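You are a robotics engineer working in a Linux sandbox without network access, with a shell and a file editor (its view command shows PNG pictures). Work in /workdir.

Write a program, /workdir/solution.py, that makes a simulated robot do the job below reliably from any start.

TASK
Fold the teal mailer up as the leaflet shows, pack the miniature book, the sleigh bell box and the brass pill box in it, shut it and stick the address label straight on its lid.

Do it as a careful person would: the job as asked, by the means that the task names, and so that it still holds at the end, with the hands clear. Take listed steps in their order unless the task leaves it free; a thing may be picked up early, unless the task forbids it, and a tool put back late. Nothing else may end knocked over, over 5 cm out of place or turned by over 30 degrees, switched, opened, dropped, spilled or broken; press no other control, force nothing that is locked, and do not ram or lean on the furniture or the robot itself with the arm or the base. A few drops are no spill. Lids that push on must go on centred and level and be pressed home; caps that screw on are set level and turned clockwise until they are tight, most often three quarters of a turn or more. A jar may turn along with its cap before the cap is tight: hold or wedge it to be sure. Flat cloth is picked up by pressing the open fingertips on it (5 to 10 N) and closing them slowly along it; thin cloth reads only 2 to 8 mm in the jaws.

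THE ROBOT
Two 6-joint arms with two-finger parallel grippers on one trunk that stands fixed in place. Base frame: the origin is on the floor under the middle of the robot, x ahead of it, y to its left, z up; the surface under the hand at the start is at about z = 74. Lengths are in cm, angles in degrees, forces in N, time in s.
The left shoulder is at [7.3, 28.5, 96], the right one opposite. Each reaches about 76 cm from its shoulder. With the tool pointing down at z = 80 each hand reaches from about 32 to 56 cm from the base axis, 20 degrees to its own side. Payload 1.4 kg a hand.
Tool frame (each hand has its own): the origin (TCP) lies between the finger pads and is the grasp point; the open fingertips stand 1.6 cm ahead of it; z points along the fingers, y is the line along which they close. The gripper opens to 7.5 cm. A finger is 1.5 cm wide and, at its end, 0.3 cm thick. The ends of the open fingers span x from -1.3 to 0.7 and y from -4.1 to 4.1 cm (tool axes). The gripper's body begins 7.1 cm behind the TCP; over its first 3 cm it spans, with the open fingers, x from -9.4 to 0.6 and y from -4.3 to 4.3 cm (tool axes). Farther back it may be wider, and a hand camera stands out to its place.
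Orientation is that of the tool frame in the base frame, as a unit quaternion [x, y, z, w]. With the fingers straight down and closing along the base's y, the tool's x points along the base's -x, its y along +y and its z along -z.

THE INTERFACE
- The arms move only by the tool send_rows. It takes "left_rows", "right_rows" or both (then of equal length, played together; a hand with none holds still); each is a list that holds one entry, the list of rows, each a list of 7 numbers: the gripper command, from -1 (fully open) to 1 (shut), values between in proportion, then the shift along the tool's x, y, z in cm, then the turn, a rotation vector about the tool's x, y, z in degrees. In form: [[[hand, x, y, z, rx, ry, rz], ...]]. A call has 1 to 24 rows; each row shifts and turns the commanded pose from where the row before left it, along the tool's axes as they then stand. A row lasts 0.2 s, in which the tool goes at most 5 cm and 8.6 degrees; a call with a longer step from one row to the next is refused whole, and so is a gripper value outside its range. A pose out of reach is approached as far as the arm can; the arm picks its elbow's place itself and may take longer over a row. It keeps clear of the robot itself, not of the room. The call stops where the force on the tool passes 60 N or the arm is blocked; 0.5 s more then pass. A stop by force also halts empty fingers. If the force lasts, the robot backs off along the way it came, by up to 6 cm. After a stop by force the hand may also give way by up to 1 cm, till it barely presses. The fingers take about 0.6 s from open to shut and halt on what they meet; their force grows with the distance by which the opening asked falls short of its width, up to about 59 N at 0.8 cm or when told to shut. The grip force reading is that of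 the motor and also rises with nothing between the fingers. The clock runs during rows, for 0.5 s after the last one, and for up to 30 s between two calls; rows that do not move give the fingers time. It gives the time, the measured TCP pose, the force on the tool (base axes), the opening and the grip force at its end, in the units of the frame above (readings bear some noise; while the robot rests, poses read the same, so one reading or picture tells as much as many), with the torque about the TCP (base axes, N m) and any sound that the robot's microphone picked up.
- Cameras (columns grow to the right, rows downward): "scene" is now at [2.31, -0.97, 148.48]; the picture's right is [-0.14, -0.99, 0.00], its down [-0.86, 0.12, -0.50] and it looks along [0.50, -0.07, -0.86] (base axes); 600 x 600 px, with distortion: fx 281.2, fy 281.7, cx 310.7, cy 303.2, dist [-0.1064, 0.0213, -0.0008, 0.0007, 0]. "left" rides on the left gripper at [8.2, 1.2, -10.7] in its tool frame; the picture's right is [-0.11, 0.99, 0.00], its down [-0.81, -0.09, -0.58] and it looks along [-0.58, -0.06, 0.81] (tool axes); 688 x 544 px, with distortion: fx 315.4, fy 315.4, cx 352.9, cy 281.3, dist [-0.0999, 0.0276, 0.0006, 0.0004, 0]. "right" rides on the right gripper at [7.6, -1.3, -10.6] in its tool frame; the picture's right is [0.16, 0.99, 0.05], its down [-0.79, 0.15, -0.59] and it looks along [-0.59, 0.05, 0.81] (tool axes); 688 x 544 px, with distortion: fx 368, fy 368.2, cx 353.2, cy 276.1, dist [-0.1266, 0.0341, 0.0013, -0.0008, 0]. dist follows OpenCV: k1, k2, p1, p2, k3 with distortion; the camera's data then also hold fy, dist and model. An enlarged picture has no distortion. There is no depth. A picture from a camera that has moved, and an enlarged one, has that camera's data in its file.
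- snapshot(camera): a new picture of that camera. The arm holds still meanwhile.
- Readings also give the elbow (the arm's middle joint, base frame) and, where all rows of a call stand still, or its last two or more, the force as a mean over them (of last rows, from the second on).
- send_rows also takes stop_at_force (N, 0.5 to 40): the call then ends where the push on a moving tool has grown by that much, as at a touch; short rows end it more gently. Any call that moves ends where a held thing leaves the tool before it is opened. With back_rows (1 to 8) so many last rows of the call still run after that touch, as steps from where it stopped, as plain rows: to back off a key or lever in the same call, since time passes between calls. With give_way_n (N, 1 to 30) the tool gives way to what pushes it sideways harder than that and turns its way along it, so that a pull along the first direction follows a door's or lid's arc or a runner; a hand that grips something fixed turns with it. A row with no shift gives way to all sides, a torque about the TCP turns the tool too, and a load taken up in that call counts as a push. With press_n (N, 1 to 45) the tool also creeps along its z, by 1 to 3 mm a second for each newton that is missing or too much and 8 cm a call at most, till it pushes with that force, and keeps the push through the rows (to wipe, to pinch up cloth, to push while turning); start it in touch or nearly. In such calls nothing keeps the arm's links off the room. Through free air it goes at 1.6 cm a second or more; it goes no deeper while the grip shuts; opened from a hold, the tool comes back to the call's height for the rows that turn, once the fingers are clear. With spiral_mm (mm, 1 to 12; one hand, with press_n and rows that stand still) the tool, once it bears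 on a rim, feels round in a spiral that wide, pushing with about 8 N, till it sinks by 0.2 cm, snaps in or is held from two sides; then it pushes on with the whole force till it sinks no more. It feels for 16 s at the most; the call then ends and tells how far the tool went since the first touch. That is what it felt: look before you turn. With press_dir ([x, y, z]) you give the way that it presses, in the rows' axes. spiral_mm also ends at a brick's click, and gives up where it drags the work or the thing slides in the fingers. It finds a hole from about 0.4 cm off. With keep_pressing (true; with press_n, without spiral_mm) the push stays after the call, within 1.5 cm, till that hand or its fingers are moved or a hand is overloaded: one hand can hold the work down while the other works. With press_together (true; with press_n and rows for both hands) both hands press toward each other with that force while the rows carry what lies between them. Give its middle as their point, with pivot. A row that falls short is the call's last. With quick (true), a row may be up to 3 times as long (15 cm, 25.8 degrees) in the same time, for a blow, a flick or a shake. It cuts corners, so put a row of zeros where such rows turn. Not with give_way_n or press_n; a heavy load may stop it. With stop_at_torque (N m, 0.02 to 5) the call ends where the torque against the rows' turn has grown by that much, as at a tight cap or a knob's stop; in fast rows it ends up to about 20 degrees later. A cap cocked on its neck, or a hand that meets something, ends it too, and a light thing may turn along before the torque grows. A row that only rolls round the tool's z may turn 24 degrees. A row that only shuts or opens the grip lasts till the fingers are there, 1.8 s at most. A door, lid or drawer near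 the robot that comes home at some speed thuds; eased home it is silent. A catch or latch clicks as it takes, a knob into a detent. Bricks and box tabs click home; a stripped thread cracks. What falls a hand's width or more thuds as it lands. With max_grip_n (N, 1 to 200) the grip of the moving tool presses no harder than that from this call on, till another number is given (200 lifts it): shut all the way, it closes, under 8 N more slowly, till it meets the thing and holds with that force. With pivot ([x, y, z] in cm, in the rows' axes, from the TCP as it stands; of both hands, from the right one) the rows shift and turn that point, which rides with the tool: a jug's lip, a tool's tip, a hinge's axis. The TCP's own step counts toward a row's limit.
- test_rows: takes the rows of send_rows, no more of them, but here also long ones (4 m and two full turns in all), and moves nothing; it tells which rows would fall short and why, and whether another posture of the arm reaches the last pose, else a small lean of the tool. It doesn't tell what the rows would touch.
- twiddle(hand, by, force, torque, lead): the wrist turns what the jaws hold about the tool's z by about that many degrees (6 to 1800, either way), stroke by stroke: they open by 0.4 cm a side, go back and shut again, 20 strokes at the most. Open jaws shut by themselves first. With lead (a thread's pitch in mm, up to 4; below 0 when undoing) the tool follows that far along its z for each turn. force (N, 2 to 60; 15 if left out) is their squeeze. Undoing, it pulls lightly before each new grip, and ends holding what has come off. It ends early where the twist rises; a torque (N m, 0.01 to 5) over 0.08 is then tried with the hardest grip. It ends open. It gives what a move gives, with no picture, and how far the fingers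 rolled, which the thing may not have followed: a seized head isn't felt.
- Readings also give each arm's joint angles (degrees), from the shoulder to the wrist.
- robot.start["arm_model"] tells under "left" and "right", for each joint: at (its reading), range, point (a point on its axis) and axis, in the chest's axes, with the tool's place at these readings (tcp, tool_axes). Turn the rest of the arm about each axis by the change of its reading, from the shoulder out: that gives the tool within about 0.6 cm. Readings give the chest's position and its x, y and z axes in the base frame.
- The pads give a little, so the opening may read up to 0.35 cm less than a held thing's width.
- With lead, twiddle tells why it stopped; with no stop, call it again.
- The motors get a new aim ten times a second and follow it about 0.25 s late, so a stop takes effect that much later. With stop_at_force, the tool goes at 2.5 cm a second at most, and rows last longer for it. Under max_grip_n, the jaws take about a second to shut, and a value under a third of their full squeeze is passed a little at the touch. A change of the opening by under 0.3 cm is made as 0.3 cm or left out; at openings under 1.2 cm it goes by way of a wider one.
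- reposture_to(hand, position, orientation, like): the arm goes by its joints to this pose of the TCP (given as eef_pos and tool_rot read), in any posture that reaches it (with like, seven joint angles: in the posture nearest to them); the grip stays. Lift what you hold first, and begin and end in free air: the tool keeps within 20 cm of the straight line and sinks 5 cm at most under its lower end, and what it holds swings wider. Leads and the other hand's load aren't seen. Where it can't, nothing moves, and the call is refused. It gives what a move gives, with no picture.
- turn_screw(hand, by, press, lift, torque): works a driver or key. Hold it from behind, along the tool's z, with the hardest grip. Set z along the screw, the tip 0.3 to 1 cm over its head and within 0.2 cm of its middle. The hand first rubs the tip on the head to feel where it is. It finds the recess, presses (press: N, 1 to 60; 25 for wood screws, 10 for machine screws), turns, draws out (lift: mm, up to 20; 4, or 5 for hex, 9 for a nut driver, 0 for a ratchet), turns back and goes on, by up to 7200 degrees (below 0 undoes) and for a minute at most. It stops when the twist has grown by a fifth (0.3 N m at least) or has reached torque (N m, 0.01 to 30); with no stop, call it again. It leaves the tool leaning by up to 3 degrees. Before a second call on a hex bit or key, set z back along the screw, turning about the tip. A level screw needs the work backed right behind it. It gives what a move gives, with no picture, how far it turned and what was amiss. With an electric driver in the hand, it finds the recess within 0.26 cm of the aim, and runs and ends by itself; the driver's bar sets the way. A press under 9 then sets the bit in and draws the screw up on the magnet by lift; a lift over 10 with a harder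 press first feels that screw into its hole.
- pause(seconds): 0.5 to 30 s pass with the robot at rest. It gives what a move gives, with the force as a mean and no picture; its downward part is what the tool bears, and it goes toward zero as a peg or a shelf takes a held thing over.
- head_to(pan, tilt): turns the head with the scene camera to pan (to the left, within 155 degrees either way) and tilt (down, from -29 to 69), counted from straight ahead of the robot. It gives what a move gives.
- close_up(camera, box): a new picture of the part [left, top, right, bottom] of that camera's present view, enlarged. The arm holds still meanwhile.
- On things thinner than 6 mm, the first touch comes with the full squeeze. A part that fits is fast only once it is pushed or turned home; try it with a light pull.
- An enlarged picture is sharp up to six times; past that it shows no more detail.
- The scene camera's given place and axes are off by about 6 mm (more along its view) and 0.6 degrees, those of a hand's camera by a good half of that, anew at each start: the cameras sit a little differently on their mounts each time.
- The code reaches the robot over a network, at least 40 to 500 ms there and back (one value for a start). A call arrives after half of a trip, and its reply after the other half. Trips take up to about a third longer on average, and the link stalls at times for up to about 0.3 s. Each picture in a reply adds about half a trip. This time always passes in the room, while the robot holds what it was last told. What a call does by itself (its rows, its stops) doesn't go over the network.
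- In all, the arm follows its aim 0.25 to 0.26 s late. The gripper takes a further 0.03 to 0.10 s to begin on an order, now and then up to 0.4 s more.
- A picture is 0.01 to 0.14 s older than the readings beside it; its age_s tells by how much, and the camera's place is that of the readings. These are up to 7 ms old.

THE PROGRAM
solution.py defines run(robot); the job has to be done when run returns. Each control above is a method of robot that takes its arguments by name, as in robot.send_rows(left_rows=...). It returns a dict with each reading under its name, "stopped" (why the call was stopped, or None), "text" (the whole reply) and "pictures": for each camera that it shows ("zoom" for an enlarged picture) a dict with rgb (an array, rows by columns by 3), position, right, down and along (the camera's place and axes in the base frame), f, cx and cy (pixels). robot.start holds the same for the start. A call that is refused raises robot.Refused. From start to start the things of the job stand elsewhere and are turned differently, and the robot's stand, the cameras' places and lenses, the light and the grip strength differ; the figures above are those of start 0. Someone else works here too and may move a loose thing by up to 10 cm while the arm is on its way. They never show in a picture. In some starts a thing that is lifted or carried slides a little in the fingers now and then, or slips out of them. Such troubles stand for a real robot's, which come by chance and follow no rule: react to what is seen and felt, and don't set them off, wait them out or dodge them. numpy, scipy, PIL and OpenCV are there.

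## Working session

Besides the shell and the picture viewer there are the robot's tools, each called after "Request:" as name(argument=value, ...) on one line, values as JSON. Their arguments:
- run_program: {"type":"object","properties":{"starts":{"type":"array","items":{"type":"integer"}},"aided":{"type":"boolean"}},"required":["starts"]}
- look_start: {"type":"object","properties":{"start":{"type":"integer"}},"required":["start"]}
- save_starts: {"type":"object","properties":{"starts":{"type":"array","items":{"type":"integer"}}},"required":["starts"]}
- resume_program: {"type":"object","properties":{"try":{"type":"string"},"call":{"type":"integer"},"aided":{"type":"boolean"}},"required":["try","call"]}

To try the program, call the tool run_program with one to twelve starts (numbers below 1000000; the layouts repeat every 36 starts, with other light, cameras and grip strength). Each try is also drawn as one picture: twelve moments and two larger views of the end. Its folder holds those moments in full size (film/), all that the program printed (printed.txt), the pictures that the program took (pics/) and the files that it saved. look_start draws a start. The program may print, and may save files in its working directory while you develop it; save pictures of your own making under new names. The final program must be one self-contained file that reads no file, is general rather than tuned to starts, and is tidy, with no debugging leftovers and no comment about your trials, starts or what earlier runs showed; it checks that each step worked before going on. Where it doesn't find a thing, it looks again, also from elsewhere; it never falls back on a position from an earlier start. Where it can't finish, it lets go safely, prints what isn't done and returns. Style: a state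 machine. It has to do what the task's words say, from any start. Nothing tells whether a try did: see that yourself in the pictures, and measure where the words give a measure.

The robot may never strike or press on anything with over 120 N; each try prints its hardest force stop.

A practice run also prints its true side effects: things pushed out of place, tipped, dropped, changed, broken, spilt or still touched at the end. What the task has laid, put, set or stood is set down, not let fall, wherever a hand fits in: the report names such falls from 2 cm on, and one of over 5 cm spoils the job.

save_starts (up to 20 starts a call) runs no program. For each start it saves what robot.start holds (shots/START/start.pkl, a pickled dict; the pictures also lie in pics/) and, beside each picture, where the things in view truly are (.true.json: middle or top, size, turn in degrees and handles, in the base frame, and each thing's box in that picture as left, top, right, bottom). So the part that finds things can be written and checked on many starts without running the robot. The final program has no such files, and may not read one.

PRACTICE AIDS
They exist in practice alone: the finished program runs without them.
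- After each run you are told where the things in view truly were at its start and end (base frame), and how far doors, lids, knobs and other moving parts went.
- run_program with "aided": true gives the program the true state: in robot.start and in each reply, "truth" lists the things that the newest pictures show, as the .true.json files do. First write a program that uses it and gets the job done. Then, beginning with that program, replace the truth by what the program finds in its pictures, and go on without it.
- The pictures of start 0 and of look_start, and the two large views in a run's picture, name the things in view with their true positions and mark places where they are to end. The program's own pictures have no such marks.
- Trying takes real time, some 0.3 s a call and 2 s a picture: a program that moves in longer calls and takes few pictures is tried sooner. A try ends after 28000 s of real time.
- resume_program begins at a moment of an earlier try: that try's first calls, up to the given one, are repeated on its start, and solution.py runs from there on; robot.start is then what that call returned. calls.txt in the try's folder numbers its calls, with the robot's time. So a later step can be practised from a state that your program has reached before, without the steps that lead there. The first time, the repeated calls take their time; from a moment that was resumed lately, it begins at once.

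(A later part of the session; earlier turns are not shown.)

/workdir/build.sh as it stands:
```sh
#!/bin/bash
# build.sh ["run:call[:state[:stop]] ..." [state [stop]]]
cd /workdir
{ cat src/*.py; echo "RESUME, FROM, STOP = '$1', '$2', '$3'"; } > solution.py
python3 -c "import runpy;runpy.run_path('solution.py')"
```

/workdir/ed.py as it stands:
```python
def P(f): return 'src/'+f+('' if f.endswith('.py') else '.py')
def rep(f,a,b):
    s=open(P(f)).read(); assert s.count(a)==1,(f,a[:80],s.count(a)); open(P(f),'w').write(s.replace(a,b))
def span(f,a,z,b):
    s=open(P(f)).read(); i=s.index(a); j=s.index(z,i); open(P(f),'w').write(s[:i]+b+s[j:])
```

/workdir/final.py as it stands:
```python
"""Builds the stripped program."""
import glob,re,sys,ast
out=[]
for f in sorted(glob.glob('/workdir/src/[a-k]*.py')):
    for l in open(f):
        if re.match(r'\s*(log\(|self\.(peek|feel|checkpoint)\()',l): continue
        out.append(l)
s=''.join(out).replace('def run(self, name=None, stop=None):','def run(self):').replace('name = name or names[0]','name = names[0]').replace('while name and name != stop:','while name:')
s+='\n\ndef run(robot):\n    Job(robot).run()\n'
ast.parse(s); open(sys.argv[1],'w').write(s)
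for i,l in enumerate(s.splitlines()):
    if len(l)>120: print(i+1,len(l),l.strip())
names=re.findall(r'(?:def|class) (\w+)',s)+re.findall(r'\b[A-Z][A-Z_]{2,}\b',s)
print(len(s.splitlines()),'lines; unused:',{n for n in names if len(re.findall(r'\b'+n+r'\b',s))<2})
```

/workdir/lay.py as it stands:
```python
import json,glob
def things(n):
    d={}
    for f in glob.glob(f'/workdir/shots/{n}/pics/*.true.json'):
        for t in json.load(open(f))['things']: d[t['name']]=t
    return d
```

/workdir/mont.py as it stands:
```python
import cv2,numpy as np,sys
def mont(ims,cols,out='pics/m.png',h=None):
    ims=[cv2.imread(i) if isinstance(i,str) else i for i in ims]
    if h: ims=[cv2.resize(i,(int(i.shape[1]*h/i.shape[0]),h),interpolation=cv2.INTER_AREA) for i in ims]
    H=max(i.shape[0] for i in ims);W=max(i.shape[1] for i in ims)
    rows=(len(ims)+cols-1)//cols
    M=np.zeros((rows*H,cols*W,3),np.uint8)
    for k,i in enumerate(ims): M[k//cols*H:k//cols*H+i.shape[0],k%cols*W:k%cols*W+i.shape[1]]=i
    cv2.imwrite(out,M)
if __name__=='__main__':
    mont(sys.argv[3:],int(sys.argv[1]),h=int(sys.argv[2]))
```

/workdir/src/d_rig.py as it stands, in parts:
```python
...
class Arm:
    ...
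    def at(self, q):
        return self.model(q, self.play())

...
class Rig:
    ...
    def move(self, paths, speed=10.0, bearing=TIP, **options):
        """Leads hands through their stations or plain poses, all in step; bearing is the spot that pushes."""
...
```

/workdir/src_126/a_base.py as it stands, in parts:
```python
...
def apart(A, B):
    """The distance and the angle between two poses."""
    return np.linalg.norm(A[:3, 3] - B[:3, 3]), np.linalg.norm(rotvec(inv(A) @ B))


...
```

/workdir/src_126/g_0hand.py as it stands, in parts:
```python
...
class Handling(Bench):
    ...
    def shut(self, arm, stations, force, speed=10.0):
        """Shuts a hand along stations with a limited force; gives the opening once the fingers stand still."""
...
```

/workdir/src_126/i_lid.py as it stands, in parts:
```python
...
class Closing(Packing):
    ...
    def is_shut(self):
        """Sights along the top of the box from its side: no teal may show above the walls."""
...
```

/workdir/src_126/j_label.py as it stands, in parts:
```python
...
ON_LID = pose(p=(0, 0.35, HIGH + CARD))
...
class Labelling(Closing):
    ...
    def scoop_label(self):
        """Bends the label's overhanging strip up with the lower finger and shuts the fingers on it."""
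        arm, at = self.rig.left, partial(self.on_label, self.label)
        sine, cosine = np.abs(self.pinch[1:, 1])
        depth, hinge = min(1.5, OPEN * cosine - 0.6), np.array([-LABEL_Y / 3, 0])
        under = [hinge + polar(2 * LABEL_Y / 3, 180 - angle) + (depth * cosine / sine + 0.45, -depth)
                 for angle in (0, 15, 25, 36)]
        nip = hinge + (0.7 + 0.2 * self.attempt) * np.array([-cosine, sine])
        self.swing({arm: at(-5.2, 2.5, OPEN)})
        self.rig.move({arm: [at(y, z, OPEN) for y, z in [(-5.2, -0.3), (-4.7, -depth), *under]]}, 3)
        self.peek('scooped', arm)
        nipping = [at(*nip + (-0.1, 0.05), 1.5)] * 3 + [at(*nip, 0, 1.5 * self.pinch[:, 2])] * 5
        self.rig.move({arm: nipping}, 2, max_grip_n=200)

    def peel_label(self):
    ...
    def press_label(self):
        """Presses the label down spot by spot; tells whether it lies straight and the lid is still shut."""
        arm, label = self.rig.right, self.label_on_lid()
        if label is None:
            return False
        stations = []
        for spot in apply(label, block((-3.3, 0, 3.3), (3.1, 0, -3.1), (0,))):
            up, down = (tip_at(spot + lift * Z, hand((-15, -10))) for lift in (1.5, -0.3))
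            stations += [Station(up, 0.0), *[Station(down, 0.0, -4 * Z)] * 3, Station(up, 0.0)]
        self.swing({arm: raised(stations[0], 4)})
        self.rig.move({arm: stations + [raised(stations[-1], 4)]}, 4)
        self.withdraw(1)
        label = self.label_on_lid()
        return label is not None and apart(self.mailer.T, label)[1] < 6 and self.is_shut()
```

```bash
cd /workdir && for s in runs/126_start*; do echo $s; awk '/STATE peel the label/{f=1} f' $s/log.txt | grep -E "label \[|pinch|nip|\] \[\(|on lid" | sed -E 's/ +/ /g' | cut -c1-140 | tail -9 | head -8; done
```

```text
runs/126_start133
[828] nip -1.58 0.72 0.02
[833] peeled 186.0 89.0 88.0 [(24.0, 41.0, 87.2, -63.0, 75)] [(28.8, 43.3, 76.9, -66.0, 0)]
[836] on lid [-3.62 -1.86 6.61] -3.0 0.18 [(24.0, 41.0, 87.2, -63.0, 75)]
[840] [(42.3, 6.1, 80.9, -88.0, 2)]
[842] [(42.1, 6.0, 81.0, -89.0, 2)]
[844] [(42.5, 6.0, 79.6, -87.0, 2)]
[848] on lid [0.1 0.25 6.61] 0.0 0.7 [(42.5, 6.0, 79.6, -87.0, 2)]
[851] on lid [0.1 0.25 6.61] 0.0 0.7 [(42.5, 6.0, 79.6, -87.0, 2)]
runs/126_start137
[742] nip -2.0 0.54 0.0
[747] peeled 187.0 82.0 83.0 [(37.3, 33.9, 88.2, -62.0, 60)] [(42.2, 36.0, 77.7, -67.0, 0)]
[750] on lid [-3.67 -1.9 6.61] -4.0 0.17 [(37.3, 33.9, 88.2, -62.0, 60)]
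[754] [(42.4, 5.7, 81.7, -87.0, 5)]
[756] [(42.1, 5.3, 81.7, -88.0, 2)]
[758] [(43.4, 5.5, 80.3, -86.0, 2)]
[762] on lid [ 0.01 -0.35 6.61] 1.0 0.7 [(42.7, 5.6, 80.3, -88.0, 2)]
[765] on lid [-0. -0.35 6.61] 0.0 0.7 [(42.7, 5.6, 80.3, -88.0, 2)]
runs/126_start161
[658] nip -2.14 0.56 0.0
[663] peeled 171.0 88.0 88.0 [(28.8, 40.2, 88.0, -90.0, 59)] [(34.1, 40.6, 77.5, -86.0, 0)]
[666] on lid [-3.63 -1.96 6.61] -3.0 0.18 [(28.8, 40.2, 88.0, -90.0, 60)]
[670] [(42.3, 6.3, 81.4, -90.0, 1)]
[672] [(42.1, 6.1, 81.6, -90.0, 2)]
[674] [(43.1, 6.2, 80.2, -90.0, 2)]
[678] on lid [-0.11 -0.05 6.61] -1.0 0.71 [(43.1, 6.3, 80.1, -90.0, 2)]
[681] on lid [-0.11 -0.05 6.61] -1.0 0.71 [(43.1, 6.3, 80.1, -90.0, 2)]
runs/126_start171
[677] nip -1.89 0.46 0.02
[682] peeled 227.0 90.0 93.0 [(42.3, 25.2, 88.7, -44.0, 60)] [(46.2, 28.5, 78.0, -50.0, 0)]
[685] on lid [-3.63 -1.96 6.61] -3.0 0.19 [(42.3, 25.2, 88.7, -44.0, 60)]
[689] [(41.9, 6.5, 82.0, -90.0, 3)]
[691] [(41.4, 6.2, 81.9, -89.0, 2)]
[693] [(42.4, 6.3, 80.7, -89.0, 2)]
[697] on lid [-0.09 -0.35 6.61] 1.0 0.7 [(42.3, 6.3, 80.7, -89.0, 2)]
[700] on lid [-0.09 -0.35 6.61] 1.0 0.69 [(42.3, 6.3, 80.7, -89.0, 2)]
runs/126_start37
[882] nip -1.93 0.58 0.0
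[887] peeled 135.0 66.0 65.0 [(45.6, 33.0, 87.6, -96.0, 58)] [(50.6, 31.5, 76.9, -102.0, 0)]
[890] on lid [-3.67 -1.9 6.61] -4.0 0.18 [(45.6, 33.0, 87.6, -96.0, 59)]
[894] [(43.5, 6.9, 80.8, -89.0, 1)]
[896] [(43.3, 7.1, 81.0, -89.0, 2)]
[898] [(43.9, 6.9, 79.6, -88.0, 2)]
[902] on lid [-0.2 -0.05 6.61] 0.0 0.71 [(43.9, 6.9, 79.6, -88.0, 2)]
[905] on lid [-0.2 -0.05 6.61] 0.0 0.71 [(43.9, 6.9, 79.6, -88.0, 2)]
runs/126_start38
[690] nip -1.62 0.84 0.0
[695] peeled 171.0 96.0 94.0 [(22.9, 30.7, 87.2, -82.0, 81)] [(28.8, 31.2, 76.8, -85.0, 0)]
[698] on lid [-3.62 -1.86 6.61] -3.0 0.19 [(22.9, 30.7, 87.2, -82.0, 80)]
[703] [(41.7, 6.8, 81.0, -89.0, 0)]
[705] [(41.4, 6.6, 80.9, -92.0, 2)]
[707] [(42.1, 6.6, 79.5, -90.0, 2)]
[711] on lid [0. 0.05 6.61] 0.0 0.71 [(42.1, 6.6, 79.5, -90.0, 2)]
[714] on lid [0. 0.05 6.61] 0.0 0.71 [(42.1, 6.6, 79.5, -90.0, 2)]
runs/126_start40
[664] nip -1.47 0.13 0.0
[672] peeled 175.0 62.0 120.0 [(42.9, 38.2, 87.4, -126.0, 60)] [(46.9, 35.5, 76.9, -122.0, 0)]
[675] on lid [-3.63 -1.96 6.61] -3.0 0.18 [(42.9, 38.2, 87.4, -126.0, 60)]
[679] [(42.7, 5.5, 80.7, -96.0, 2)]
[681] [(42.4, 5.5, 80.9, -96.0, 2)]
[683] [(43.6, 5.4, 79.5, -97.0, 2)]
[687] on lid [-0.1 0.35 6.61] 2.0 0.69 [(43.5, 5.4, 79.5, -97.0, 2)]
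[690] on lid [-0.1 0.35 6.61] 2.0 0.7 [(43.5, 5.4, 79.5, -97.0, 2)]
runs/126_start44
[747] nip -1.93 0.76 0.0
[752] peeled 162.0 72.0 71.0 [(32.7, 36.2, 87.6, -67.0, 67)] [(38.0, 38.0, 77.5, -72.0, 0)]
[755] on lid [-3.63 -1.96 6.61] -3.0 0.18 [(32.7, 36.2, 87.6, -67.0, 67)]
[759] [(41.7, 6.0, 81.6, -88.0, 1)]
[761] [(41.5, 5.9, 81.6, -89.0, 2)]
[763] [(42.1, 6.1, 80.2, -87.0, 2)]
[767] on lid [ 0.29 -0.06 6.61] -1.0 0.71 [(42.1, 6.1, 80.2, -87.0, 2)]
[770] on lid [ 0.29 -0.06 6.61] -1.0 0.71 [(42.1, 6.1, 80.2, -87.0, 2)]
runs/126_start55
[717] nip -1.87 0.6 0.0
[722] peeled 131.0 106.0 114.0 [(46.2, 36.7, 88.7, -127.0, 59)] [(50.8, 34.3, 78.1, -121.0, 0)]
[725] on lid [-3.62 -1.86 6.61] -3.0 0.19 [(46.2, 36.7, 88.6, -127.0, 59)]
[729] [(43.2, 7.3, 81.8, -100.0, 2)]
[731] [(43.1, 7.3, 82.1, -100.0, 2)]
[733] [(43.0, 7.3, 80.8, -100.0, 2)]
[737] on lid [0.1 0.45 6.61] 0.0 0.7 [(43.0, 7.3, 80.8, -100.0, 2)]
[740] on lid [0.1 0.35 6.61] 0.0 0.7 [(43.0, 7.3, 80.8, -100.0, 2)]
runs/126_start56
[682] nip -1.85 1.47 0.68
[687] peeled 224.0 98.0 119.0 [(34.3, 37.7, 87.9, -121.0, 59)] [(38.5, 36.1, 77.9, -114.0, 0)]
[690] on lid [-3.53 -1.97 6.61] -3.0 0.18 [(34.3, 37.7, 87.9, -121.0, 59)]
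[694] [(43.3, 6.1, 82.1, -100.0, 8)]
[696] [(44.9, 6.1, 80.7, -104.0, 2)]
[698] [(45.8, 5.8, 80.7, -105.0, 2)]
[702] on lid [-0.45 2.49 6.61] -4.0 0.68 [(45.8, 5.8, 80.7, -105.0, 2)]
[705] on lid [-0.45 2.49 6.61] -4.0 0.68 [(45.8, 5.8, 80.7, -105.0, 2)]
runs/126_start66
[815] nip -2.15 0.62 0.02
[820] peeled 231.0 99.0 94.0 [(30.3, 45.0, 89.2, -89.0, 59)] [(35.8, 45.5, 78.5, -84.0, 0)]
[823] on lid [-3.63 -1.96 6.61] -3.0 0.18 [(30.3, 45.0, 89.2, -89.0, 59)]
[827] [(44.0, 6.9, 82.5, -88.0, 3)]
[829] [(43.8, 6.8, 82.6, -87.0, 2)]
[831] [(43.7, 7.0, 81.2, -87.0, 2)]
[835] on lid [-0.59 -0.26 6.61] 1.0 0.7 [(43.7, 7.0, 81.2, -87.0, 2)]
[838] on lid [-0.69 -0.26 6.61] 1.0 0.7 [(43.7, 7.0, 81.2, -87.0, 2)]
runs/126_start67
[681] nip -1.7 0.59 0.05
[686] peeled 236.0 55.0 174.0 [(22.0, 49.8, 88.4, -89.0, 31)] [(26.3, 49.7, 77.0, -87.0, 0)]
[689] on lid [-3.63 -1.96 6.61] -3.0 0.2 [(22.0, 49.8, 88.4, -89.0, 32)]
[694] [(39.6, 5.4, 81.3, -86.0, 8)]
[696] [(39.0, 5.0, 81.5, -91.0, 8)]
[698] [(39.9, 5.2, 79.9, -92.0, 1)]
[702] on lid [-0.3 -0.25 6.61] 0.0 0.7 [(39.8, 5.3, 79.7, -92.0, 2)]
[705] on lid [-0.3 -0.25 6.61] 0.0 0.7 [(39.8, 5.3, 79.7, -92.0, 2)]
```

```bash
cd /workdir && ./lx 126_start56 668 700 220; cat zs.py | head -20; ls runs/126_start56/p6[7-9]*.jpg; sed -n 676,700p runs/126_start56/calls.txt | cut -c1-160; python3 mont.py 4 380 runs/126_start56/p6{80,94,96,98}_s.jpg
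```

```text
[671] dragged [42. 6.] -103.0 Wl=93 @42.1,5.9,-98
[672] STATE peel the label 
[674] on lid [-3.63 -1.96 6.61] -3.0 0.18 [(35.0, 37.6, 81.7, -113.0, 0)]
[675] label [34.76 37.9 80.9 ] -114.0 0.72 [(35.0, 37.6, 81.7, -113.0, 0)]
[678] label [34.86 38.14 80.9 ] -113.5 0.43
[678] pinch (0, -1, 50, 0) 1.6
[681] scooped lid=91 tuck=88 Wl=93 @42.1,5.9,-98 | [-33.5 -10.1 10.2] [0.1 -0. 0.1] 7.45
[682] nip -1.85 1.47 0.68
[683] peel 6 [-2.94 -2.59 1.13] 0.0 [2.37 -1.2 1.82]
[684] peel 12 [-2.74 -2.59 1.44] 0.0 [4.52 -1.69 0.34]
[685] peel 18 [-2.45 -2.57 1.54] 0.0 [4.56 -2.07 0.95]
[687] peeled 224.0 98.0 119.0 [(34.3, 37.7, 87.9, -121.0, 59)] [(38.5, 36.1, 77.9, -114.0, 0)]
[688] STATE lay the label on the lid 
[690] on lid [-3.53 -1.97 6.61] -3.0 0.18 [(34.3, 37.7, 87.9, -121.0, 59)]
[694] laid lid=91 tuck=88 Wl=93 Wr=93 @42.1,5.9,-98 | [-3.3 -1.5 8. ] [-0.4 -1.2 1.1] 0.0
[694] [(43.3, 6.1, 82.1, -100.0, 8)]
[696] held lid=92 tuck=88 Wl=93 Wr=93 @42.1,5.9,-99 | [-3.6 -0.3 6.3] [0.2 0.2 -7.6] 3.12
[696] [(44.9, 6.1, 80.7, -104.0, 2)]
[698] off lid=92 tuck=88 Wr=93 @43.1,5.8,-100 | [-3.4 -1.5 6.6] [0. -0.6 -7. ] 7.49
[698] [(45.8, 5.8, 80.7, -105.0, 2)]
import sys,glob,os
from mont import mont
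run,a,b,n=sys.argv[1],int(sys.argv[2]),int(sys.argv[3]),int(sys.argv[4])
kinds=sys.argv[5].split(',') if len(sys.argv)>5 else ['zoom']
fs=sorted((int(os.path.basename(f).split('_')[0]),f) for k in kinds for f in glob.glob(f'runs/{run}/pics/*_{k}.png'))
fs=[x for x in fs if a<=x[0]<=b]
import numpy as np,cv2
if len(fs)>n: fs=[fs[int(round(i))] for i in np.linspace(0,len(fs)-1,n)]
cols=6 if len(fs)>16 else 4 if len(fs)>6 else 3 if len(fs)>4 else 2
h=1500//cols
ims=[]
for k,f in fs:
    i=cv2.imread(f); s=h/max(i.shape[:2]); i=cv2.resize(i,None,fx=s,fy=s,interpolation=cv2.INTER_AREA)
    cv2.putText(i,str(k),(4,18),0,0.6,(0,255,255),2); ims.append(i)
mont(ims,cols)
runs/126_start56/p671_s.jpg
runs/126_start56/p673_s.jpg
runs/126_start56/p674_s.jpg
runs/126_start56/p675_s.jpg
runs/126_start56/p678_l.jpg
runs/126_start56/p681_s.jpg
runs/126_start56/p687_l.jpg
runs/126_start56/p689_s.jpg
runs/126_start56/p690_s.jpg
runs/126_start56/p694_s.jpg
runs/126_start56/p696_s.jpg
runs/126_start56/p698_s.jpg
676 1541.2 s send_rows
677 1542.7 s pause
678 1543.1 s snapshot
679 1548.5 s send_rows
680 1552.5 s send_rows
681 1552.9 s close_up
682 1557.1 s send_rows
683 1559.0 s send_rows
684 1560.5 s send_rows
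685 1562.2 s send_rows
686 1564.8 s send_rows
687 1565.2 s snapshot
688 1567.0 s pause
689 1567.6 s close_up
690 1568.4 s close_up
691 1573.1 s send_rows
692 1574.9 s send_rows
693 1579.5 s send_rows
694 1580.0 s close_up
695 1585.3 s send_rows
696 1585.9 s close_up
697 1589.9 s send_rows
698 1590.4 s close_up
699 1593.7 s send_rows
700 1597.3 s send_rows[ WARN:0@0.007] global loadsave.cpp:275 findDecoder imread_('runs/126_start56/p680_s.jpg'): can't open/read file: check file path/integrity
Traceback (most recent call last):
  File "/workdir/mont.py", line 11, in <module>
    mont(sys.argv[3:],int(sys.argv[1]),h=int(sys.argv[2]))
    ~~~~^^^^^^^^^^^^^^^^^^^^^^^^^^^^^^^^^^^^^^^^^^^^^^^^^^
  File "/workdir/mont.py", line 4, in mont
    if h: ims=[cv2.resize(i,(int(i.shape[1]*h/i.shape[0]),h),interpolation=cv2.INTER_AREA) for i in ims]
                                 ^^^^^^^
AttributeError: 'NoneType' object has no attribute 'shape'
```

```bash
cd /workdir && python3 mont.py 3 400 runs/126_start56/p678_l.jpg runs/126_start56/p687_l.jpg runs/126_start66/p820_l.jpg runs/126_start56/p6{94,96,98}_s.jpg
```

```text
(no output)
```

View /workdir/pics/m.png

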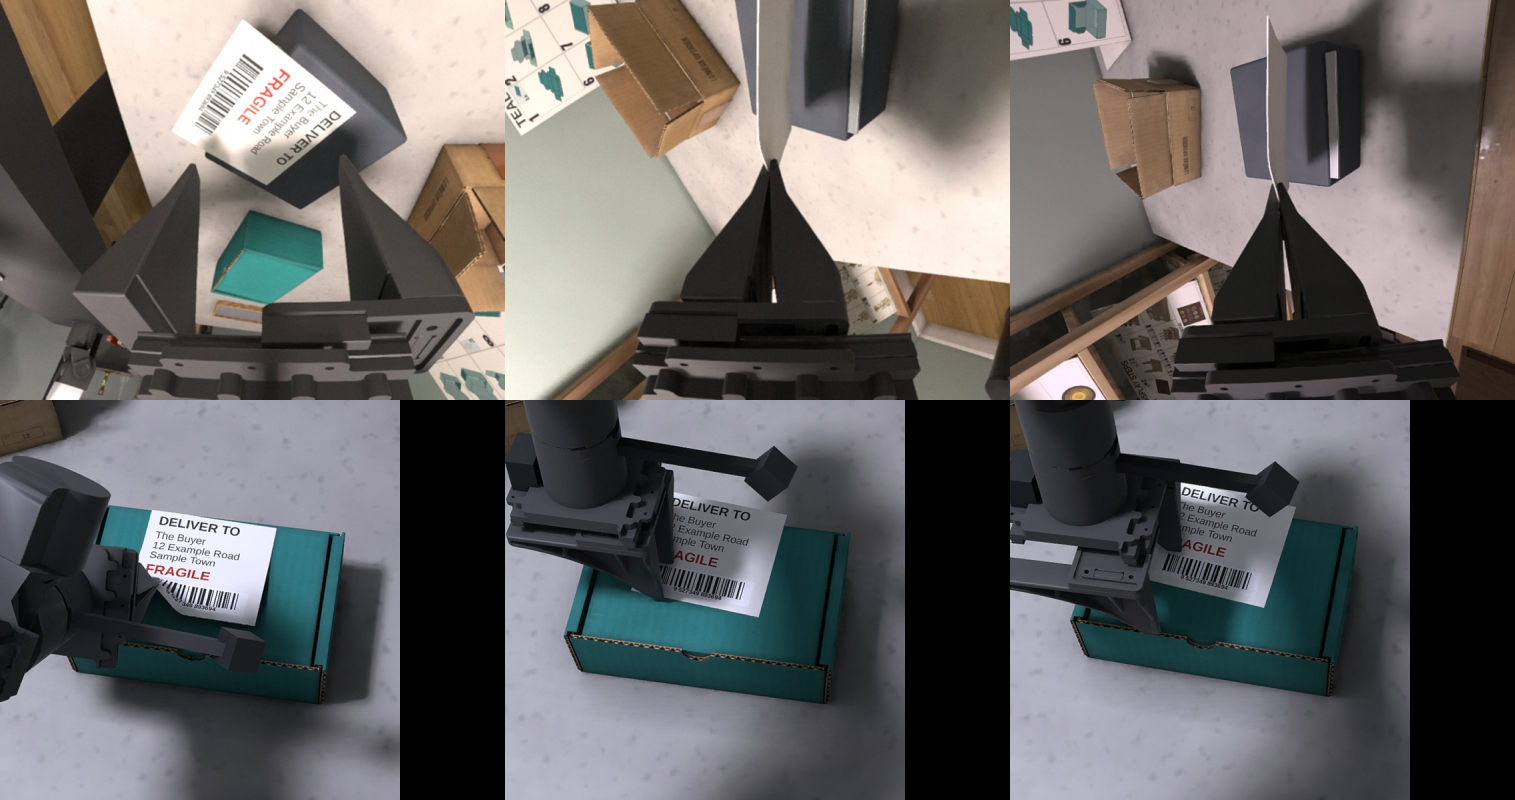

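```bash
cd /workdir && cat > e.py <<'E'
from ed import *
rep('j_label','''        self.rig.move({arm: nipping}, 2, max_grip_n=200)
''','''        self.shut(arm, nipping + [at(*nip)], 200, 2)
''')
rep('j_label','''        return label is not None and apart(self.mailer.T, label)[1] < 6 and self.is_shut()''',
'''        return label is not None and np.less(apart(self.mailer.T @ ON_LID, label), (2, 6)).all() and self.is_shut()''')
E
python3 e.py && ./build.sh && timeout 500 python3 all.py "[1,2,25,31]" 2>&1 | tail -40
```

```text
1 (40,-9,-90) (40,-9,-90) (40,-7,-90) E(40,-11,-90) ['[ 40. -12.  98.] 2.5', '[ 35. -35.  45.] 1.8'] (40,-3,-90) (40,-10,-90) (40,-4,-90) (40,-4,-90) (42,6,-90)
2 (40,-2,-90) (40,-2,-90) (40,-2,-90) E(40,-4,-90) ['[40. -7. 98.] 2.4', '[22.  5. 45.] 2.2'] (40,-4,-90) (40,-11,-90) (40,-4,-90) (40,-4,-90) L50 (42,6,-90)
   the left ears in: fix=1.6(lcam/feeder:1559)
25 (40,3,-90) (40,3,-90) (40,3,-90) E(40,-2,-90) ['[ 40. -12.  98.] 2.5', '[22.  5. 45.] 1.9'] (40,-2,-90) (40,-7,-90) (40,-7,-90) (40,-7,-90) (42,6,-90)
31 (40,16,-90) (40,16,-90) (40,16,-90) E(40,14,-96) ['[ 40. -12.  98.] 1.5', '[ 35. -35.  93.] 1.4'] (40,17,-90) (40,3,-90) (41,12,-87) (41,5,-90) (41,5,-90)
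   the left ears in: fix=1.3(lcam/feeder:1559)
```

```bash
cd /workdir && python3 final.py solution.py && wc solution.py && grep -nE "log\(|peek|feel\(|truth|true_of|checkpoint|pickle|traceback|open\(" solution.py; python3 -m pyflakes solution.py 2>&1 | head; python3 -c "import solution" && tail -25 solution.py && cp solution.py sol_127.py && cp -r src src_127
```

```text
2279 lines; unused: {'RETR_EXTERNAL', 'MORPH_CLOSE', 'CHAIN_APPROX_SIMPLE', 'MORPH_OPEN', 'TM_CCORR', 'BORDER_REPLICATE', 'INTER_LINEAR'}
  2279  14590 120550 solution.py
870:    brightness = np.log(picture.rgb.mean(2) + 40)
902:        misfit = np.abs(np.log((np.sort(sides) + step) / [thing.wide, thing.long])).sum()
911:    blue = np.log(picture.rgb[..., 2] + 20.0)
python3.13: No module named pyflakes

    def run(self):
        states = self.states()
        names, failures = list(states), dict.fromkeys(states, 0)
        name = names[0]
        while name:
            self.attempt = min(failures[name], 3)
            try:
                passed = states[name].action()
                if not passed:
                    print(f"The check failed after trying to {name}")
            except self.troubles as trouble:
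                print(f"Trouble trying to {name}: {trouble}")
                self.let_go()
                passed = False
            failures[name] += not passed
            if failures[name] >= ATTEMPTS:
                self.let_go()
                print("Not done: " + ", ".join(names[names.index(name):]))
                return
            name = [*names, None][names.index(name) + 1] if passed else states[name].fallback or name


def run(robot):
    Job(robot).run()
```

Request:
run_program(starts=[180,183,185,187,190,193,196,200,205,208,211,214])

```text
start 180: the program ran to its end; ended at 1330 s after 630 calls; force stops 0; side effects: none; picture: runs/127_start180/film.png
truly, at the start (base frame, cm): teal mailer middle [48.0, -1.3, 74.1], turned -130.0 degrees; miniature book middle [42.5, -51.7, 75.4], turned -44.0 degrees; teal mailer inside top [48.3, -1.6, 74.3], turned -130.0 degrees; sleigh bell box middle [34.6, -38.6, 75.5], turned -159.0 degrees; brass pill box middle [35.6, -47.4, 75.5], turned 147.0 degrees; address label middle [55.2, 33.2, 81.5], turned -88.0 degrees; teal mailer right front ear middle [33.4, -4.9, 74.1], turned to -0.0 degrees (shut 90.0, open 0.0); teal mailer front wall middle [41.1, 4.5, 74.1], turned to 0.0 degrees (shut 90.0, open 0.0); order tray middle [37.8, -45.6, 74.6], turned 41.0 degrees; teal mailer right inner wall middle [35.3, -16.6, 74.1], turned to 0.0 degrees (shut 90.0, open 0.0); teal mailer right outer wall middle [39.7, -11.3, 74.1], turned to -0.0 degrees (shut 90.0, open 0.0); teal mailer right wall top middle [37.5, -13.9, 74.1], turned to 0.0 degrees (shut 90.0, open 0.0); teal mailer right back ear middle [47.1, -16.3, 74.1], turned to 0.0 degrees (shut 90.0, open 0.0); teal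 mailer left front ear middle [49.0, 13.7, 74.1], turned to -0.0 degrees (shut 90.0, open 0.0); teal mailer right lid wing middle [54.8, -21.3, 74.1], turned to 0.0 degrees (shut 90.0, open 0.0); teal mailer back wall middle [55.0, -7.1, 74.1], turned to -0.0 degrees (shut 90.0, open 0.0)
truly, at the end (base frame, cm): teal mailer middle [42.1, 6.2, 74.1], turned -90.0 degrees; address label middle [42.8, 6.5, 80.4], turned -90.0 degrees; order tray middle [38.4, -45.5, 74.6], turned 41.0 degrees; teal mailer left wall top middle [42.1, 15.7, 80.4], turned to 89.0 degrees (shut 90.0, open 0.0); teal mailer left front ear middle [38.8, 15.7, 77.2], turned to 89.9 degrees (shut 90.0, open 0.0); label feeder middle [58.9, 33.3, 77.7], turned -88.0 degrees; teal mailer left outer wall middle [42.1, 16.0, 77.3], turned to 89.6 degrees (shut 90.0, open 0.0); teal mailer left inner wall middle [42.1, 15.3, 77.3], turned to 90.3 degrees (shut 90.0, open 0.0); teal mailer left lid wing middle [42.2, 14.8, 77.9], turned to 91.9 degrees (shut 90.0, open 0.0)
truly, parts that move: teal mailer right front ear turns from 90 (shut) to 0 (open) degrees: -0 at the start, -2.4 to 160.7 on the way, 89.7 at the end; teal mailer front wall turns from 90 (shut) to 0 (open) degrees: 0 at the start, 0 to 135.6 on the way, 89.4 at the end; teal mailer right inner wall turns from 90 (shut) to 0 (open) degrees: 0 at the start, 0 to 106.4 on the way, 86.3 at the end; teal mailer right outer wall turns from 90 (shut) to 0 (open) degrees: -0 at the start, -0.3 to 91.1 on the way, 89.6 at the end; teal mailer right wall top turns from 90 (shut) to 0 (open) degrees: 0 at the start, 0 to 94.4 on the way, 93 at the end; teal mailer right back ear turns from 90 (shut) to 0 (open) degrees: 0 at the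 start, -3.7 to 159.1 on the way, 89.5 at the end; teal mailer left front ear turns from 90 (shut) to 0 (open) degrees: -0 at the start, -2.4 to 163 on the way, 89.9 at the end; teal mailer right lid wing turns from 90 (shut) to 0 (open) degrees: 0 at the start, -22.3 to 162.2 on the way, 92.8 at the end

start 183: the program ran to its end; ended at 1807 s after 810 calls; force stops 0; side effects: none; picture: runs/127_start183/film.png
truly, at the start (base frame, cm): teal mailer middle [39.1, -5.6, 73.8], turned -85.0 degrees; miniature book middle [34.7, -36.2, 75.0], turned 175.0 degrees; teal mailer inside top [39.5, -5.6, 74.0], turned -85.0 degrees; sleigh bell box middle [48.7, -37.6, 75.2], turned -117.0 degrees; brass pill box middle [40.9, -35.0, 75.0], turned -81.0 degrees; address label middle [41.8, 37.1, 81.2], turned -105.0 degrees; teal mailer left front ear middle [29.2, 5.7, 73.8], turned to -0.0 degrees (shut 90.0, open 0.0); teal mailer front wall middle [30.2, -6.4, 73.8], turned to 0.0 degrees (shut 90.0, open 0.0); teal mailer left outer wall middle [38.0, 7.3, 73.8], turned to -0.0 degrees (shut 90.0, open 0.0); teal mailer left wall top middle [37.7, 10.8, 73.8], turned to 0.0 degrees (shut 90.0, open 0.0); teal mailer left inner wall middle [37.3, 14.2, 73.8], turned to 0.0 degrees (shut 90.0, open 0.0); teal mailer right front ear middle [31.4, -18.5, 73.8], turned to -0.0 degrees (shut 90.0, open 0.0); teal mailer left back ear middle [46.9, 7.3, 73.8], turned to 0.0 degrees (shut 90.0, open 0.0); teal mailer right wall top middle [40.6, -22.0, 73.8], turned to 0.0 degrees (shut 90.0, open 0.0); teal mailer right inner wall middle [40.9, -25.4, 73.8], turned to 0.0 degrees (shut 90.0, open 0.0); teal mailer right outer wall middle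 [40.3, -18.6, 73.8], turned to -0.0 degrees (shut 90.0, open 0.0)
truly, at the end (base frame, cm): teal mailer middle [43.4, 5.9, 73.8], turned -99.0 degrees; address label middle [45.9, 5.4, 80.2], turned -97.0 degrees; label feeder middle [45.3, 36.1, 77.4], turned -105.0 degrees; order tray middle [42.8, -36.3, 74.2], turned -91.0 degrees; mailing carton right flap middle [55.7, 31.5, 83.0], turned to 5.0 degrees (shut -90.0, open 60.0); teal mailer left wall top middle [44.9, 15.3, 80.1], turned to 89.8 degrees (shut 90.0, open 0.0); teal mailer left front ear middle [41.7, 15.8, 76.9], turned to 89.9 degrees (shut 90.0, open 0.0); mailing carton front flap middle [65.2, 36.5, 83.4], turned to 6.0 degrees (shut -90.0, open 60.0); teal mailer left outer wall middle [45.0, 15.6, 77.0], turned to 89.6 degrees (shut 90.0, open 0.0); teal mailer left inner wall middle [44.9, 14.9, 77.0], turned to 89.5 degrees (shut 90.0, open 0.0); teal mailer left lid wing middle [44.9, 14.3, 77.6], turned to 93.4 degrees (shut 90.0, open 0.0)
truly, parts that move: teal mailer left front ear turns from 90 (shut) to 0 (open) degrees: -0 at the start, -4.2 to 165.9 on the way, 89.9 at the end; teal mailer front wall turns from 90 (shut) to 0 (open) degrees: 0 at the start, 0 to 136.7 on the way, 89.5 at the end; teal mailer left outer wall turns from 90 (shut) to 0 (open) degrees: -0 at the start, -1.9 to 90.6 on the way, 89.6 at the end; teal mailer left wall top turns from 90 (shut) to 0 (open) degrees: 0 at the start, 0 to 94.6 on the way, 89.8 at the end; teal mailer left inner wall turns from 90 (shut) to 0 (open) degrees: 0 at the start, 0 to 110.2 on the way, 89.5 at the end; teal mailer right front ear turns from 90 (shut) to 0 (open) degrees: -0 at the start, -4.2 to 172 on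 the way, 90 at the end; teal mailer left back ear turns from 90 (shut) to 0 (open) degrees: 0 at the start, -3.2 to 161.6 on the way, 89.5 at the end; teal mailer right wall top turns from 90 (shut) to 0 (open) degrees: 0 at the start, 0 to 98.4 on the way, 93 at the end
The check failed after trying to fold the right ears in
The check failed after trying to set the left ears again
Trouble trying to pack the pill box: the pill box is not in the fingers
The check failed after trying to shut the lid
The check failed after trying to press the label down straight
The check failed after trying to press the label down straight
The check failed after trying to press the label down straight
The check failed after trying to press the label down straight
The check failed after trying to press the label down straight
The check failed after trying to press the label down straight
The check failed after trying to press the label down straight
The check failed after trying to press the label down straight
Not done: press the label down straight

start 185: the program ran to its end; ended at 1456 s after 626 calls; force stops 0; side effects: none; picture: runs/127_start185/film.png
truly, at the start (base frame, cm): teal mailer middle [42.1, 12.0, 74.8], turned -112.0 degrees; miniature book middle [39.2, -24.7, 76.0], turned 156.0 degrees; teal mailer inside top [42.4, 11.9, 74.9], turned -112.0 degrees; sleigh bell box middle [53.9, -27.9, 76.1], turned -64.0 degrees; brass pill box middle [47.2, -28.0, 76.0], turned 169.0 degrees; address label middle [37.4, 43.3, 82.1], turned -101.0 degrees; teal mailer front wall middle [33.7, 15.3, 74.8], turned to 0.0 degrees (shut 90.0, open 0.0); teal mailer left front ear middle [38.2, 26.6, 74.8], turned to -0.0 degrees (shut 90.0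, open 0.0); teal mailer right inner wall middle [34.7, -6.5, 74.8], turned to 0.0 degrees (shut 90.0, open 0.0); teal mailer left outer wall middle [46.8, 24.1, 74.8], turned to -0.0 degrees (shut 90.0, open 0.0); order tray middle [46.9, -27.1, 75.2], turned -91.0 degrees; teal mailer right wall top middle [36.0, -3.3, 74.8], turned to 0.0 degrees (shut 90.0, open 0.0); teal mailer right front ear middle [29.3, 4.0, 74.8], turned to -0.0 degrees (shut 90.0, open 0.0); teal mailer left wall top middle [48.1, 27.3, 74.8], turned to 0.0 degrees (shut 90.0, open 0.0); teal mailer right outer wall middle [37.3, -0.1, 74.8], turned to -0.0 degrees (shut 90.0, open 0.0); teal mailer back wall middle [50.5, 8.7, 74.8], turned to -0.0 degrees (shut 90.0, open 0.0)
truly, at the end (base frame, cm): teal mailer middle [42.9, 5.7, 74.8], turned -100.0 degrees; address label middle [43.3, 6.2, 81.0], turned -98.0 degrees; label feeder middle [41.1, 42.6, 78.4], turned -101.0 degrees; mailing carton left flap middle [58.0, 36.4, 83.9], turned to 7.0 degrees (shut -90.0, open 60.0); mailing carton back flap middle [63.3, 45.7, 84.4], turned to 4.0 degrees (shut -90.0, open 60.0); order tray middle [46.8, -27.1, 75.2], turned -91.0 degrees; teal mailer left wall top middle [44.5, 15.1, 81.1], turned to 89.2 degrees (shut 90.0, open 0.0); teal mailer left front ear middle [41.2, 15.6, 77.8], turned to 89.8 degrees (shut 90.0, open 0.0); teal mailer left outer wall middle [44.6, 15.4, 77.9], turned to 89.6 degrees (shut 90.0, open 0.0); teal mailer left inner wall middle [44.4, 14.7, 78.0], turned to 90.1 degrees (shut 90.0, open 0.0); teal mailer left lid wing middle [44.4, 14.2, 78.5], turned to 92.8 degrees (shut 90.0, open 0.0)
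truly, parts that move: teal mailer front wall turns from 90 (shut) to 0 (open) degrees: 0 at the start, 0 to 136.2 on the way, 89.4 at the end; teal mailer left front ear turns from 90 (shut) to 0 (open) degrees: -0 at the start, -3.4 to 165.8 on the way, 89.8 at the end; teal mailer right inner wall turns from 90 (shut) to 0 (open) degrees: 0 at the start, 0 to 114 on the way, 89 at the end; teal mailer left outer wall turns from 90 (shut) to 0 (open) degrees: -0 at the start, -4.4 to 90.5 on the way, 89.6 at the end; teal mailer right wall top turns from 90 (shut) to 0 (open) degrees: 0 at the start, 0 to 91.5 on the way, 90.3 at the end; teal mailer right front ear turns from 90 (shut) to 0 (open) degrees: -0 at the start, -3.4 to 167.2 on the way, 89.9 at the end; teal mailer left wall top turns from 90 (shut) to 0 (open) degrees: 0 at the start, 0 to 90.2 on the way, 89.2 at the end; teal mailer right outer wall turns from 90 (shut) to 0 (open) degrees: -0 at the start, -0.7 to 91.3 on the way, 89.6 at the end

start 187: the program ran to its end; ended at 1241 s after 596 calls; force stops 0; side effects: none; picture: runs/127_start187/film.png
truly, at the start (base frame, cm): teal mailer middle [28.2, -2.6, 73.2], turned -85.0 degrees; miniature book middle [37.7, -40.1, 74.4], turned -6.0 degrees; teal mailer inside top [28.6, -2.5, 73.3], turned -85.0 degrees; sleigh bell box middle [51.1, -35.2, 74.7], turned -110.0 degrees; brass pill box middle [44.8, -34.2, 74.5], turned 94.0 degrees; address label middle [25.7, 36.3, 80.5], turned -50.0 degrees; teal mailer left outer wall middle [27.0, 10.4, 73.2], turned to -0.0 degrees (shut 90.0, open 0.0); teal mailer left wall top middle [26.7, 13.9, 73.2], turned to 0.0 degrees (shut 90.0, open 0.0); teal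 mailer left front ear middle [18.2, 8.7, 73.2], turned to -0.0 degrees (shut 90.0, open 0.0); teal mailer front wall middle [19.2, -3.4, 73.2], turned to 0.0 degrees (shut 90.0, open 0.0); teal mailer left back ear middle [36.0, 10.3, 73.2], turned to 0.0 degrees (shut 90.0, open 0.0); teal mailer back wall middle [37.2, -1.8, 73.2], turned to -0.0 degrees (shut 90.0, open 0.0); teal mailer left inner wall middle [26.4, 17.3, 73.2], turned to 0.0 degrees (shut 90.0, open 0.0); teal mailer left lid wing middle [45.1, 10.0, 73.2], turned to 0.0 degrees (shut 90.0, open 0.0); teal mailer lid middle [46.0, -1.0, 73.2], turned to -0.0 degrees (shut 90.0, open 0.0); teal mailer right outer wall middle [29.3, -15.5, 73.2], turned to -0.0 degrees (shut 90.0, open 0.0)
truly, at the end (base frame, cm): teal mailer middle [42.3, 6.2, 73.2], turned -99.0 degrees; address label middle [42.8, 6.2, 79.4], turned -98.0 degrees; label feeder middle [28.6, 38.7, 76.8], turned -50.0 degrees; mailing carton right flap middle [46.3, 38.8, 82.3], turned to 5.0 degrees (shut -90.0, open 60.0); mailing carton front flap middle [55.9, 43.7, 82.8], turned to 6.0 degrees (shut -90.0, open 60.0); order tray middle [44.8, -37.0, 73.7], turned -82.0 degrees; mailing carton back flap middle [53.5, 31.0, 82.8], turned to 4.0 degrees (shut -90.0, open 60.0); mailing carton middle [54.7, 37.3, 76.1], turned 169.0 degrees; mailing carton left flap middle [63.1, 35.7, 82.3], turned to 7.0 degrees (shut -90.0, open 60.0); teal mailer left wall top middle [43.7, 15.6, 79.5], turned to 89.3 degrees (shut 90.0, open 0.0); teal mailer left front ear middle [40.4, 16.1, 76.2], turned to 89.9 degrees (shut 90.0, open 0.0); teal mailer left outer wall middle [43.8, 15.9, 76.3], turned to 89.6 degrees (shut 90.0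, open 0.0); teal mailer left inner wall middle [43.6, 15.2, 76.4], turned to 90.0 degrees (shut 90.0, open 0.0); teal mailer left lid wing middle [43.7, 14.7, 76.9], turned to 93.3 degrees (shut 90.0, open 0.0)
truly, parts that move: teal mailer left outer wall turns from 90 (shut) to 0 (open) degrees: -0 at the start, -3.8 to 90.4 on the way, 89.6 at the end; teal mailer left wall top turns from 90 (shut) to 0 (open) degrees: 0 at the start, -0.1 to 90.6 on the way, 89.3 at the end; teal mailer left front ear turns from 90 (shut) to 0 (open) degrees: -0 at the start, -3.4 to 162.4 on the way, 89.9 at the end; teal mailer front wall turns from 90 (shut) to 0 (open) degrees: 0 at the start, 0 to 136.2 on the way, 89.4 at the end; teal mailer left back ear turns from 90 (shut) to 0 (open) degrees: 0 at the start, -4.2 to 160.5 on the way, 89.5 at the end; teal mailer back wall turns from 90 (shut) to 0 (open) degrees: -0 at the start, -0.1 to 91.2 on the way, 90.8 at the end; teal mailer left inner wall turns from 90 (shut) to 0 (open) degrees: 0 at the start, 0 to 110.5 on the way, 90 at the end; teal mailer left lid wing turns from 90 (shut) to 0 (open) degrees: 0 at the start, 0 to 163.5 on the way, 93.3 at the end

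start 190: the program ran to its end; ended at 1435 s after 655 calls; force stops 0; side effects: none; picture: runs/127_start190/film.png
truly, at the start (base frame, cm): teal mailer middle [26.7, -8.4, 74.1], turned -93.0 degrees; miniature book middle [34.3, -52.1, 75.4], turned 7.0 degrees; teal mailer inside top [27.1, -8.4, 74.2], turned -93.0 degrees; sleigh bell box middle [34.1, -38.9, 75.5], turned 162.0 degrees; brass pill box middle [32.6, -45.0, 75.4], turned 26.0 degrees; address label middle [36.2, 25.1, 81.4], turned -76.0 degrees; teal mailer left outer wall middle [27.5, 4.6, 74.1], turned to -0.0 degrees (shut 90.0, open 0.0); teal mailer left wall top middle [27.7, 8.0, 74.1], turned to 0.0 degrees (shut 90.0, open 0.0); teal mailer left front ear middle [18.5, 4.2, 74.1], turned to -0.0 degrees (shut 90.0, open 0.0); order tray middle [34.8, -45.5, 74.5], turned -8.0 degrees; teal mailer left back ear middle [36.3, 3.1, 74.1], turned to 0.0 degrees (shut 90.0, open 0.0); teal mailer right inner wall middle [25.5, -28.3, 74.1], turned to 0.0 degrees (shut 90.0, open 0.0); teal mailer front wall middle [17.7, -7.9, 74.1], turned to 0.0 degrees (shut 90.0, open 0.0); teal mailer back wall middle [35.7, -9.0, 74.1], turned to -0.0 degrees (shut 90.0, open 0.0); teal mailer left inner wall middle [27.9, 11.5, 74.1], turned to 0.0 degrees (shut 90.0, open 0.0); teal mailer right wall top middle [25.7, -24.9, 74.1], turned to 0.0 degrees (shut 90.0, open 0.0)
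truly, at the end (base frame, cm): teal mailer middle [41.9, 6.0, 74.1], turned -98.0 degrees; address label middle [42.2, 5.9, 80.3], turned -97.0 degrees; order tray middle [34.8, -45.5, 74.5], turned -8.0 degrees; mailing carton right flap middle [52.8, 33.6, 83.2], turned to 5.0 degrees (shut -90.0, open 60.0); label feeder middle [39.8, 25.9, 77.7], turned -76.0 degrees; teal mailer left wall top middle [43.2, 15.5, 80.3], turned to 92.8 degrees (shut 90.0, open 0.0); teal mailer left front ear middle [39.9, 15.9, 77.1], turned to 89.9 degrees (shut 90.0, open 0.0); mailing carton back flap middle [56.9, 23.8, 83.7], turned to 4.0 degrees (shut -90.0, open 60.0); mailing carton front flap middle [63.3, 35.1, 83.7], turned to 6.0 degrees (shut -90.0, open 60.0); teal mailer left outer wall middle [43.2, 15.8, 77.2], turned to 89.6 degrees (shut 90.0, open 0.0); teal mailer left inner wall middle [43.1, 15.1, 77.2], turned to 86.6 degrees (shut 90.0, open 0.0); teal mailer left lid wing middle [43.1, 14.4, 77.8], turned to 95.2 degrees (shut 90.0, open 0.0)
truly, parts that move: teal mailer left outer wall turns from 90 (shut) to 0 (open) degrees: -0 at the start, -4.3 to 90.6 on the way, 89.6 at the end; teal mailer left wall top turns from 90 (shut) to 0 (open) degrees: 0 at the start, 0 to 94.9 on the way, 92.8 at the end; teal mailer left front ear turns from 90 (shut) to 0 (open) degrees: -0 at the start, -2.4 to 160.2 on the way, 89.9 at the end; teal mailer left back ear turns from 90 (shut) to 0 (open) degrees: 0 at the start, -3.2 to 169.6 on the way, 89.5 at the end; teal mailer right inner wall turns from 90 (shut) to 0 (open) degrees: 0 at the start, 0 to 110.4 on the way, 87.6 at the end; teal mailer front wall turns from 90 (shut) to 0 (open) degrees: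 0 at the start, 0 to 135.6 on the way, 89.4 at the end; teal mailer back wall turns from 90 (shut) to 0 (open) degrees: -0 at the start, -0 to 91.2 on the way, 90.9 at the end; teal mailer left inner wall turns from 90 (shut) to 0 (open) degrees: 0 at the start, 0 to 109.3 on the way, 86.6 at the end
The check failed after trying to set the left ears again

start 193: the program ran to its end; ended at 1281 s after 603 calls; force stops 0; side effects: none; picture: runs/127_start193/film.png
truly, at the start (base frame, cm): teal mailer middle [36.5, 8.8, 73.3], turned -85.0 degrees; miniature book middle [36.8, -25.8, 74.6], turned 109.0 degrees; teal mailer inside top [36.9, 8.8, 73.5], turned -85.0 degrees; sleigh bell box middle [44.4, -36.8, 74.8], turned -153.0 degrees; brass pill box middle [42.9, -31.0, 74.6], turned 117.0 degrees; address label middle [25.7, 47.9, 80.7], turned -94.0 degrees; teal mailer right inner wall middle [38.3, -11.0, 73.3], turned to 0.0 degrees (shut 90.0, open 0.0); teal mailer right wall top middle [38.0, -7.6, 73.3], turned to 0.0 degrees (shut 90.0, open 0.0); order tray middle [41.4, -31.4, 73.8], turned -156.0 degrees; teal mailer front wall middle [27.5, 8.0, 73.3], turned to 0.0 degrees (shut 90.0, open 0.0); teal mailer right outer wall middle [37.7, -4.1, 73.3], turned to -0.0 degrees (shut 90.0, open 0.0); teal mailer right front ear middle [28.7, -4.1, 73.3], turned to -0.0 degrees (shut 90.0, open 0.0); teal mailer left front ear middle [26.5, 20.1, 73.3], turned to -0.0 degrees (shut 90.0, open 0.0); teal mailer right back ear middle [46.5, -2.5, 73.3], turned to 0.0 degrees (shut 90.0, open 0.0); teal mailer left outer wall middle [35.3, 21.7, 73.3], turned to -0.0 degrees (shut 90.0, open 0.0); teal mailer left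 wall top middle [35.0, 25.2, 73.3], turned to 0.0 degrees (shut 90.0, open 0.0)
truly, at the end (base frame, cm): teal mailer middle [42.6, 5.8, 73.3], turned -91.0 degrees; address label middle [41.9, 6.1, 79.6], turned -92.0 degrees; label feeder middle [29.4, 47.7, 76.9], turned -93.0 degrees; mailing carton left flap middle [47.1, 44.7, 82.5], turned to 7.0 degrees (shut -90.0, open 60.0); mailing carton back flap middle [52.9, 53.6, 83.0], turned to 4.0 degrees (shut -90.0, open 60.0); order tray middle [41.4, -31.4, 73.8], turned -156.0 degrees; mailing carton front flap middle [57.4, 41.5, 83.0], turned to 6.0 degrees (shut -90.0, open 60.0); mailing carton middle [55.2, 47.6, 76.3], turned 20.0 degrees; mailing carton right flap middle [63.1, 50.6, 82.5], turned to 5.0 degrees (shut -90.0, open 60.0); teal mailer left wall top middle [42.7, 15.4, 79.7], turned to 89.7 degrees (shut 90.0, open 0.0); teal mailer left front ear middle [39.4, 15.4, 76.4], turned to 89.7 degrees (shut 90.0, open 0.0); teal mailer left outer wall middle [42.7, 15.7, 76.5], turned to 89.6 degrees (shut 90.0, open 0.0); teal mailer left inner wall middle [42.7, 15.0, 76.6], turned to 89.6 degrees (shut 90.0, open 0.0); teal mailer left lid wing middle [42.8, 14.4, 77.1], turned to 92.2 degrees (shut 90.0, open 0.0)
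truly, parts that move: teal mailer right inner wall turns from 90 (shut) to 0 (open) degrees: 0 at the start, 0 to 111.3 on the way, 89.8 at the end; teal mailer right wall top turns from 90 (shut) to 0 (open) degrees: 0 at the start, -0.1 to 91 on the way, 89.6 at the end; teal mailer front wall turns from 90 (shut) to 0 (open) degrees: 0 at the start, 0 to 136 on the way, 89.4 at the end; teal mailer right outer wall turns from 90 (shut) to 0 (open) degrees: -0 at the start, -1 to 91.1 on the way, 89.6 at the end; teal mailer right front ear turns from 90 (shut) to 0 (open) degrees: -0 at the start, -3.1 to 164 on the way, 89.7 at the end; teal mailer left front ear turns from 90 (shut) to 0 (open) degrees: -0 at the start, -3.1 to 168.8 on the way, 89.7 at the end; teal mailer right back ear turns from 90 (shut) to 0 (open) degrees: 0 at the start, -2.4 to 150.1 on the way, 89.5 at the end; teal mailer left outer wall turns from 90 (shut) to 0 (open) degrees: -0 at the start, -3.3 to 90.4 on the way, 89.6 at the end

start 196: the program ran to its end; ended at 1287 s after 661 calls; force stops 0; side effects: none; picture: runs/127_start196/film.png
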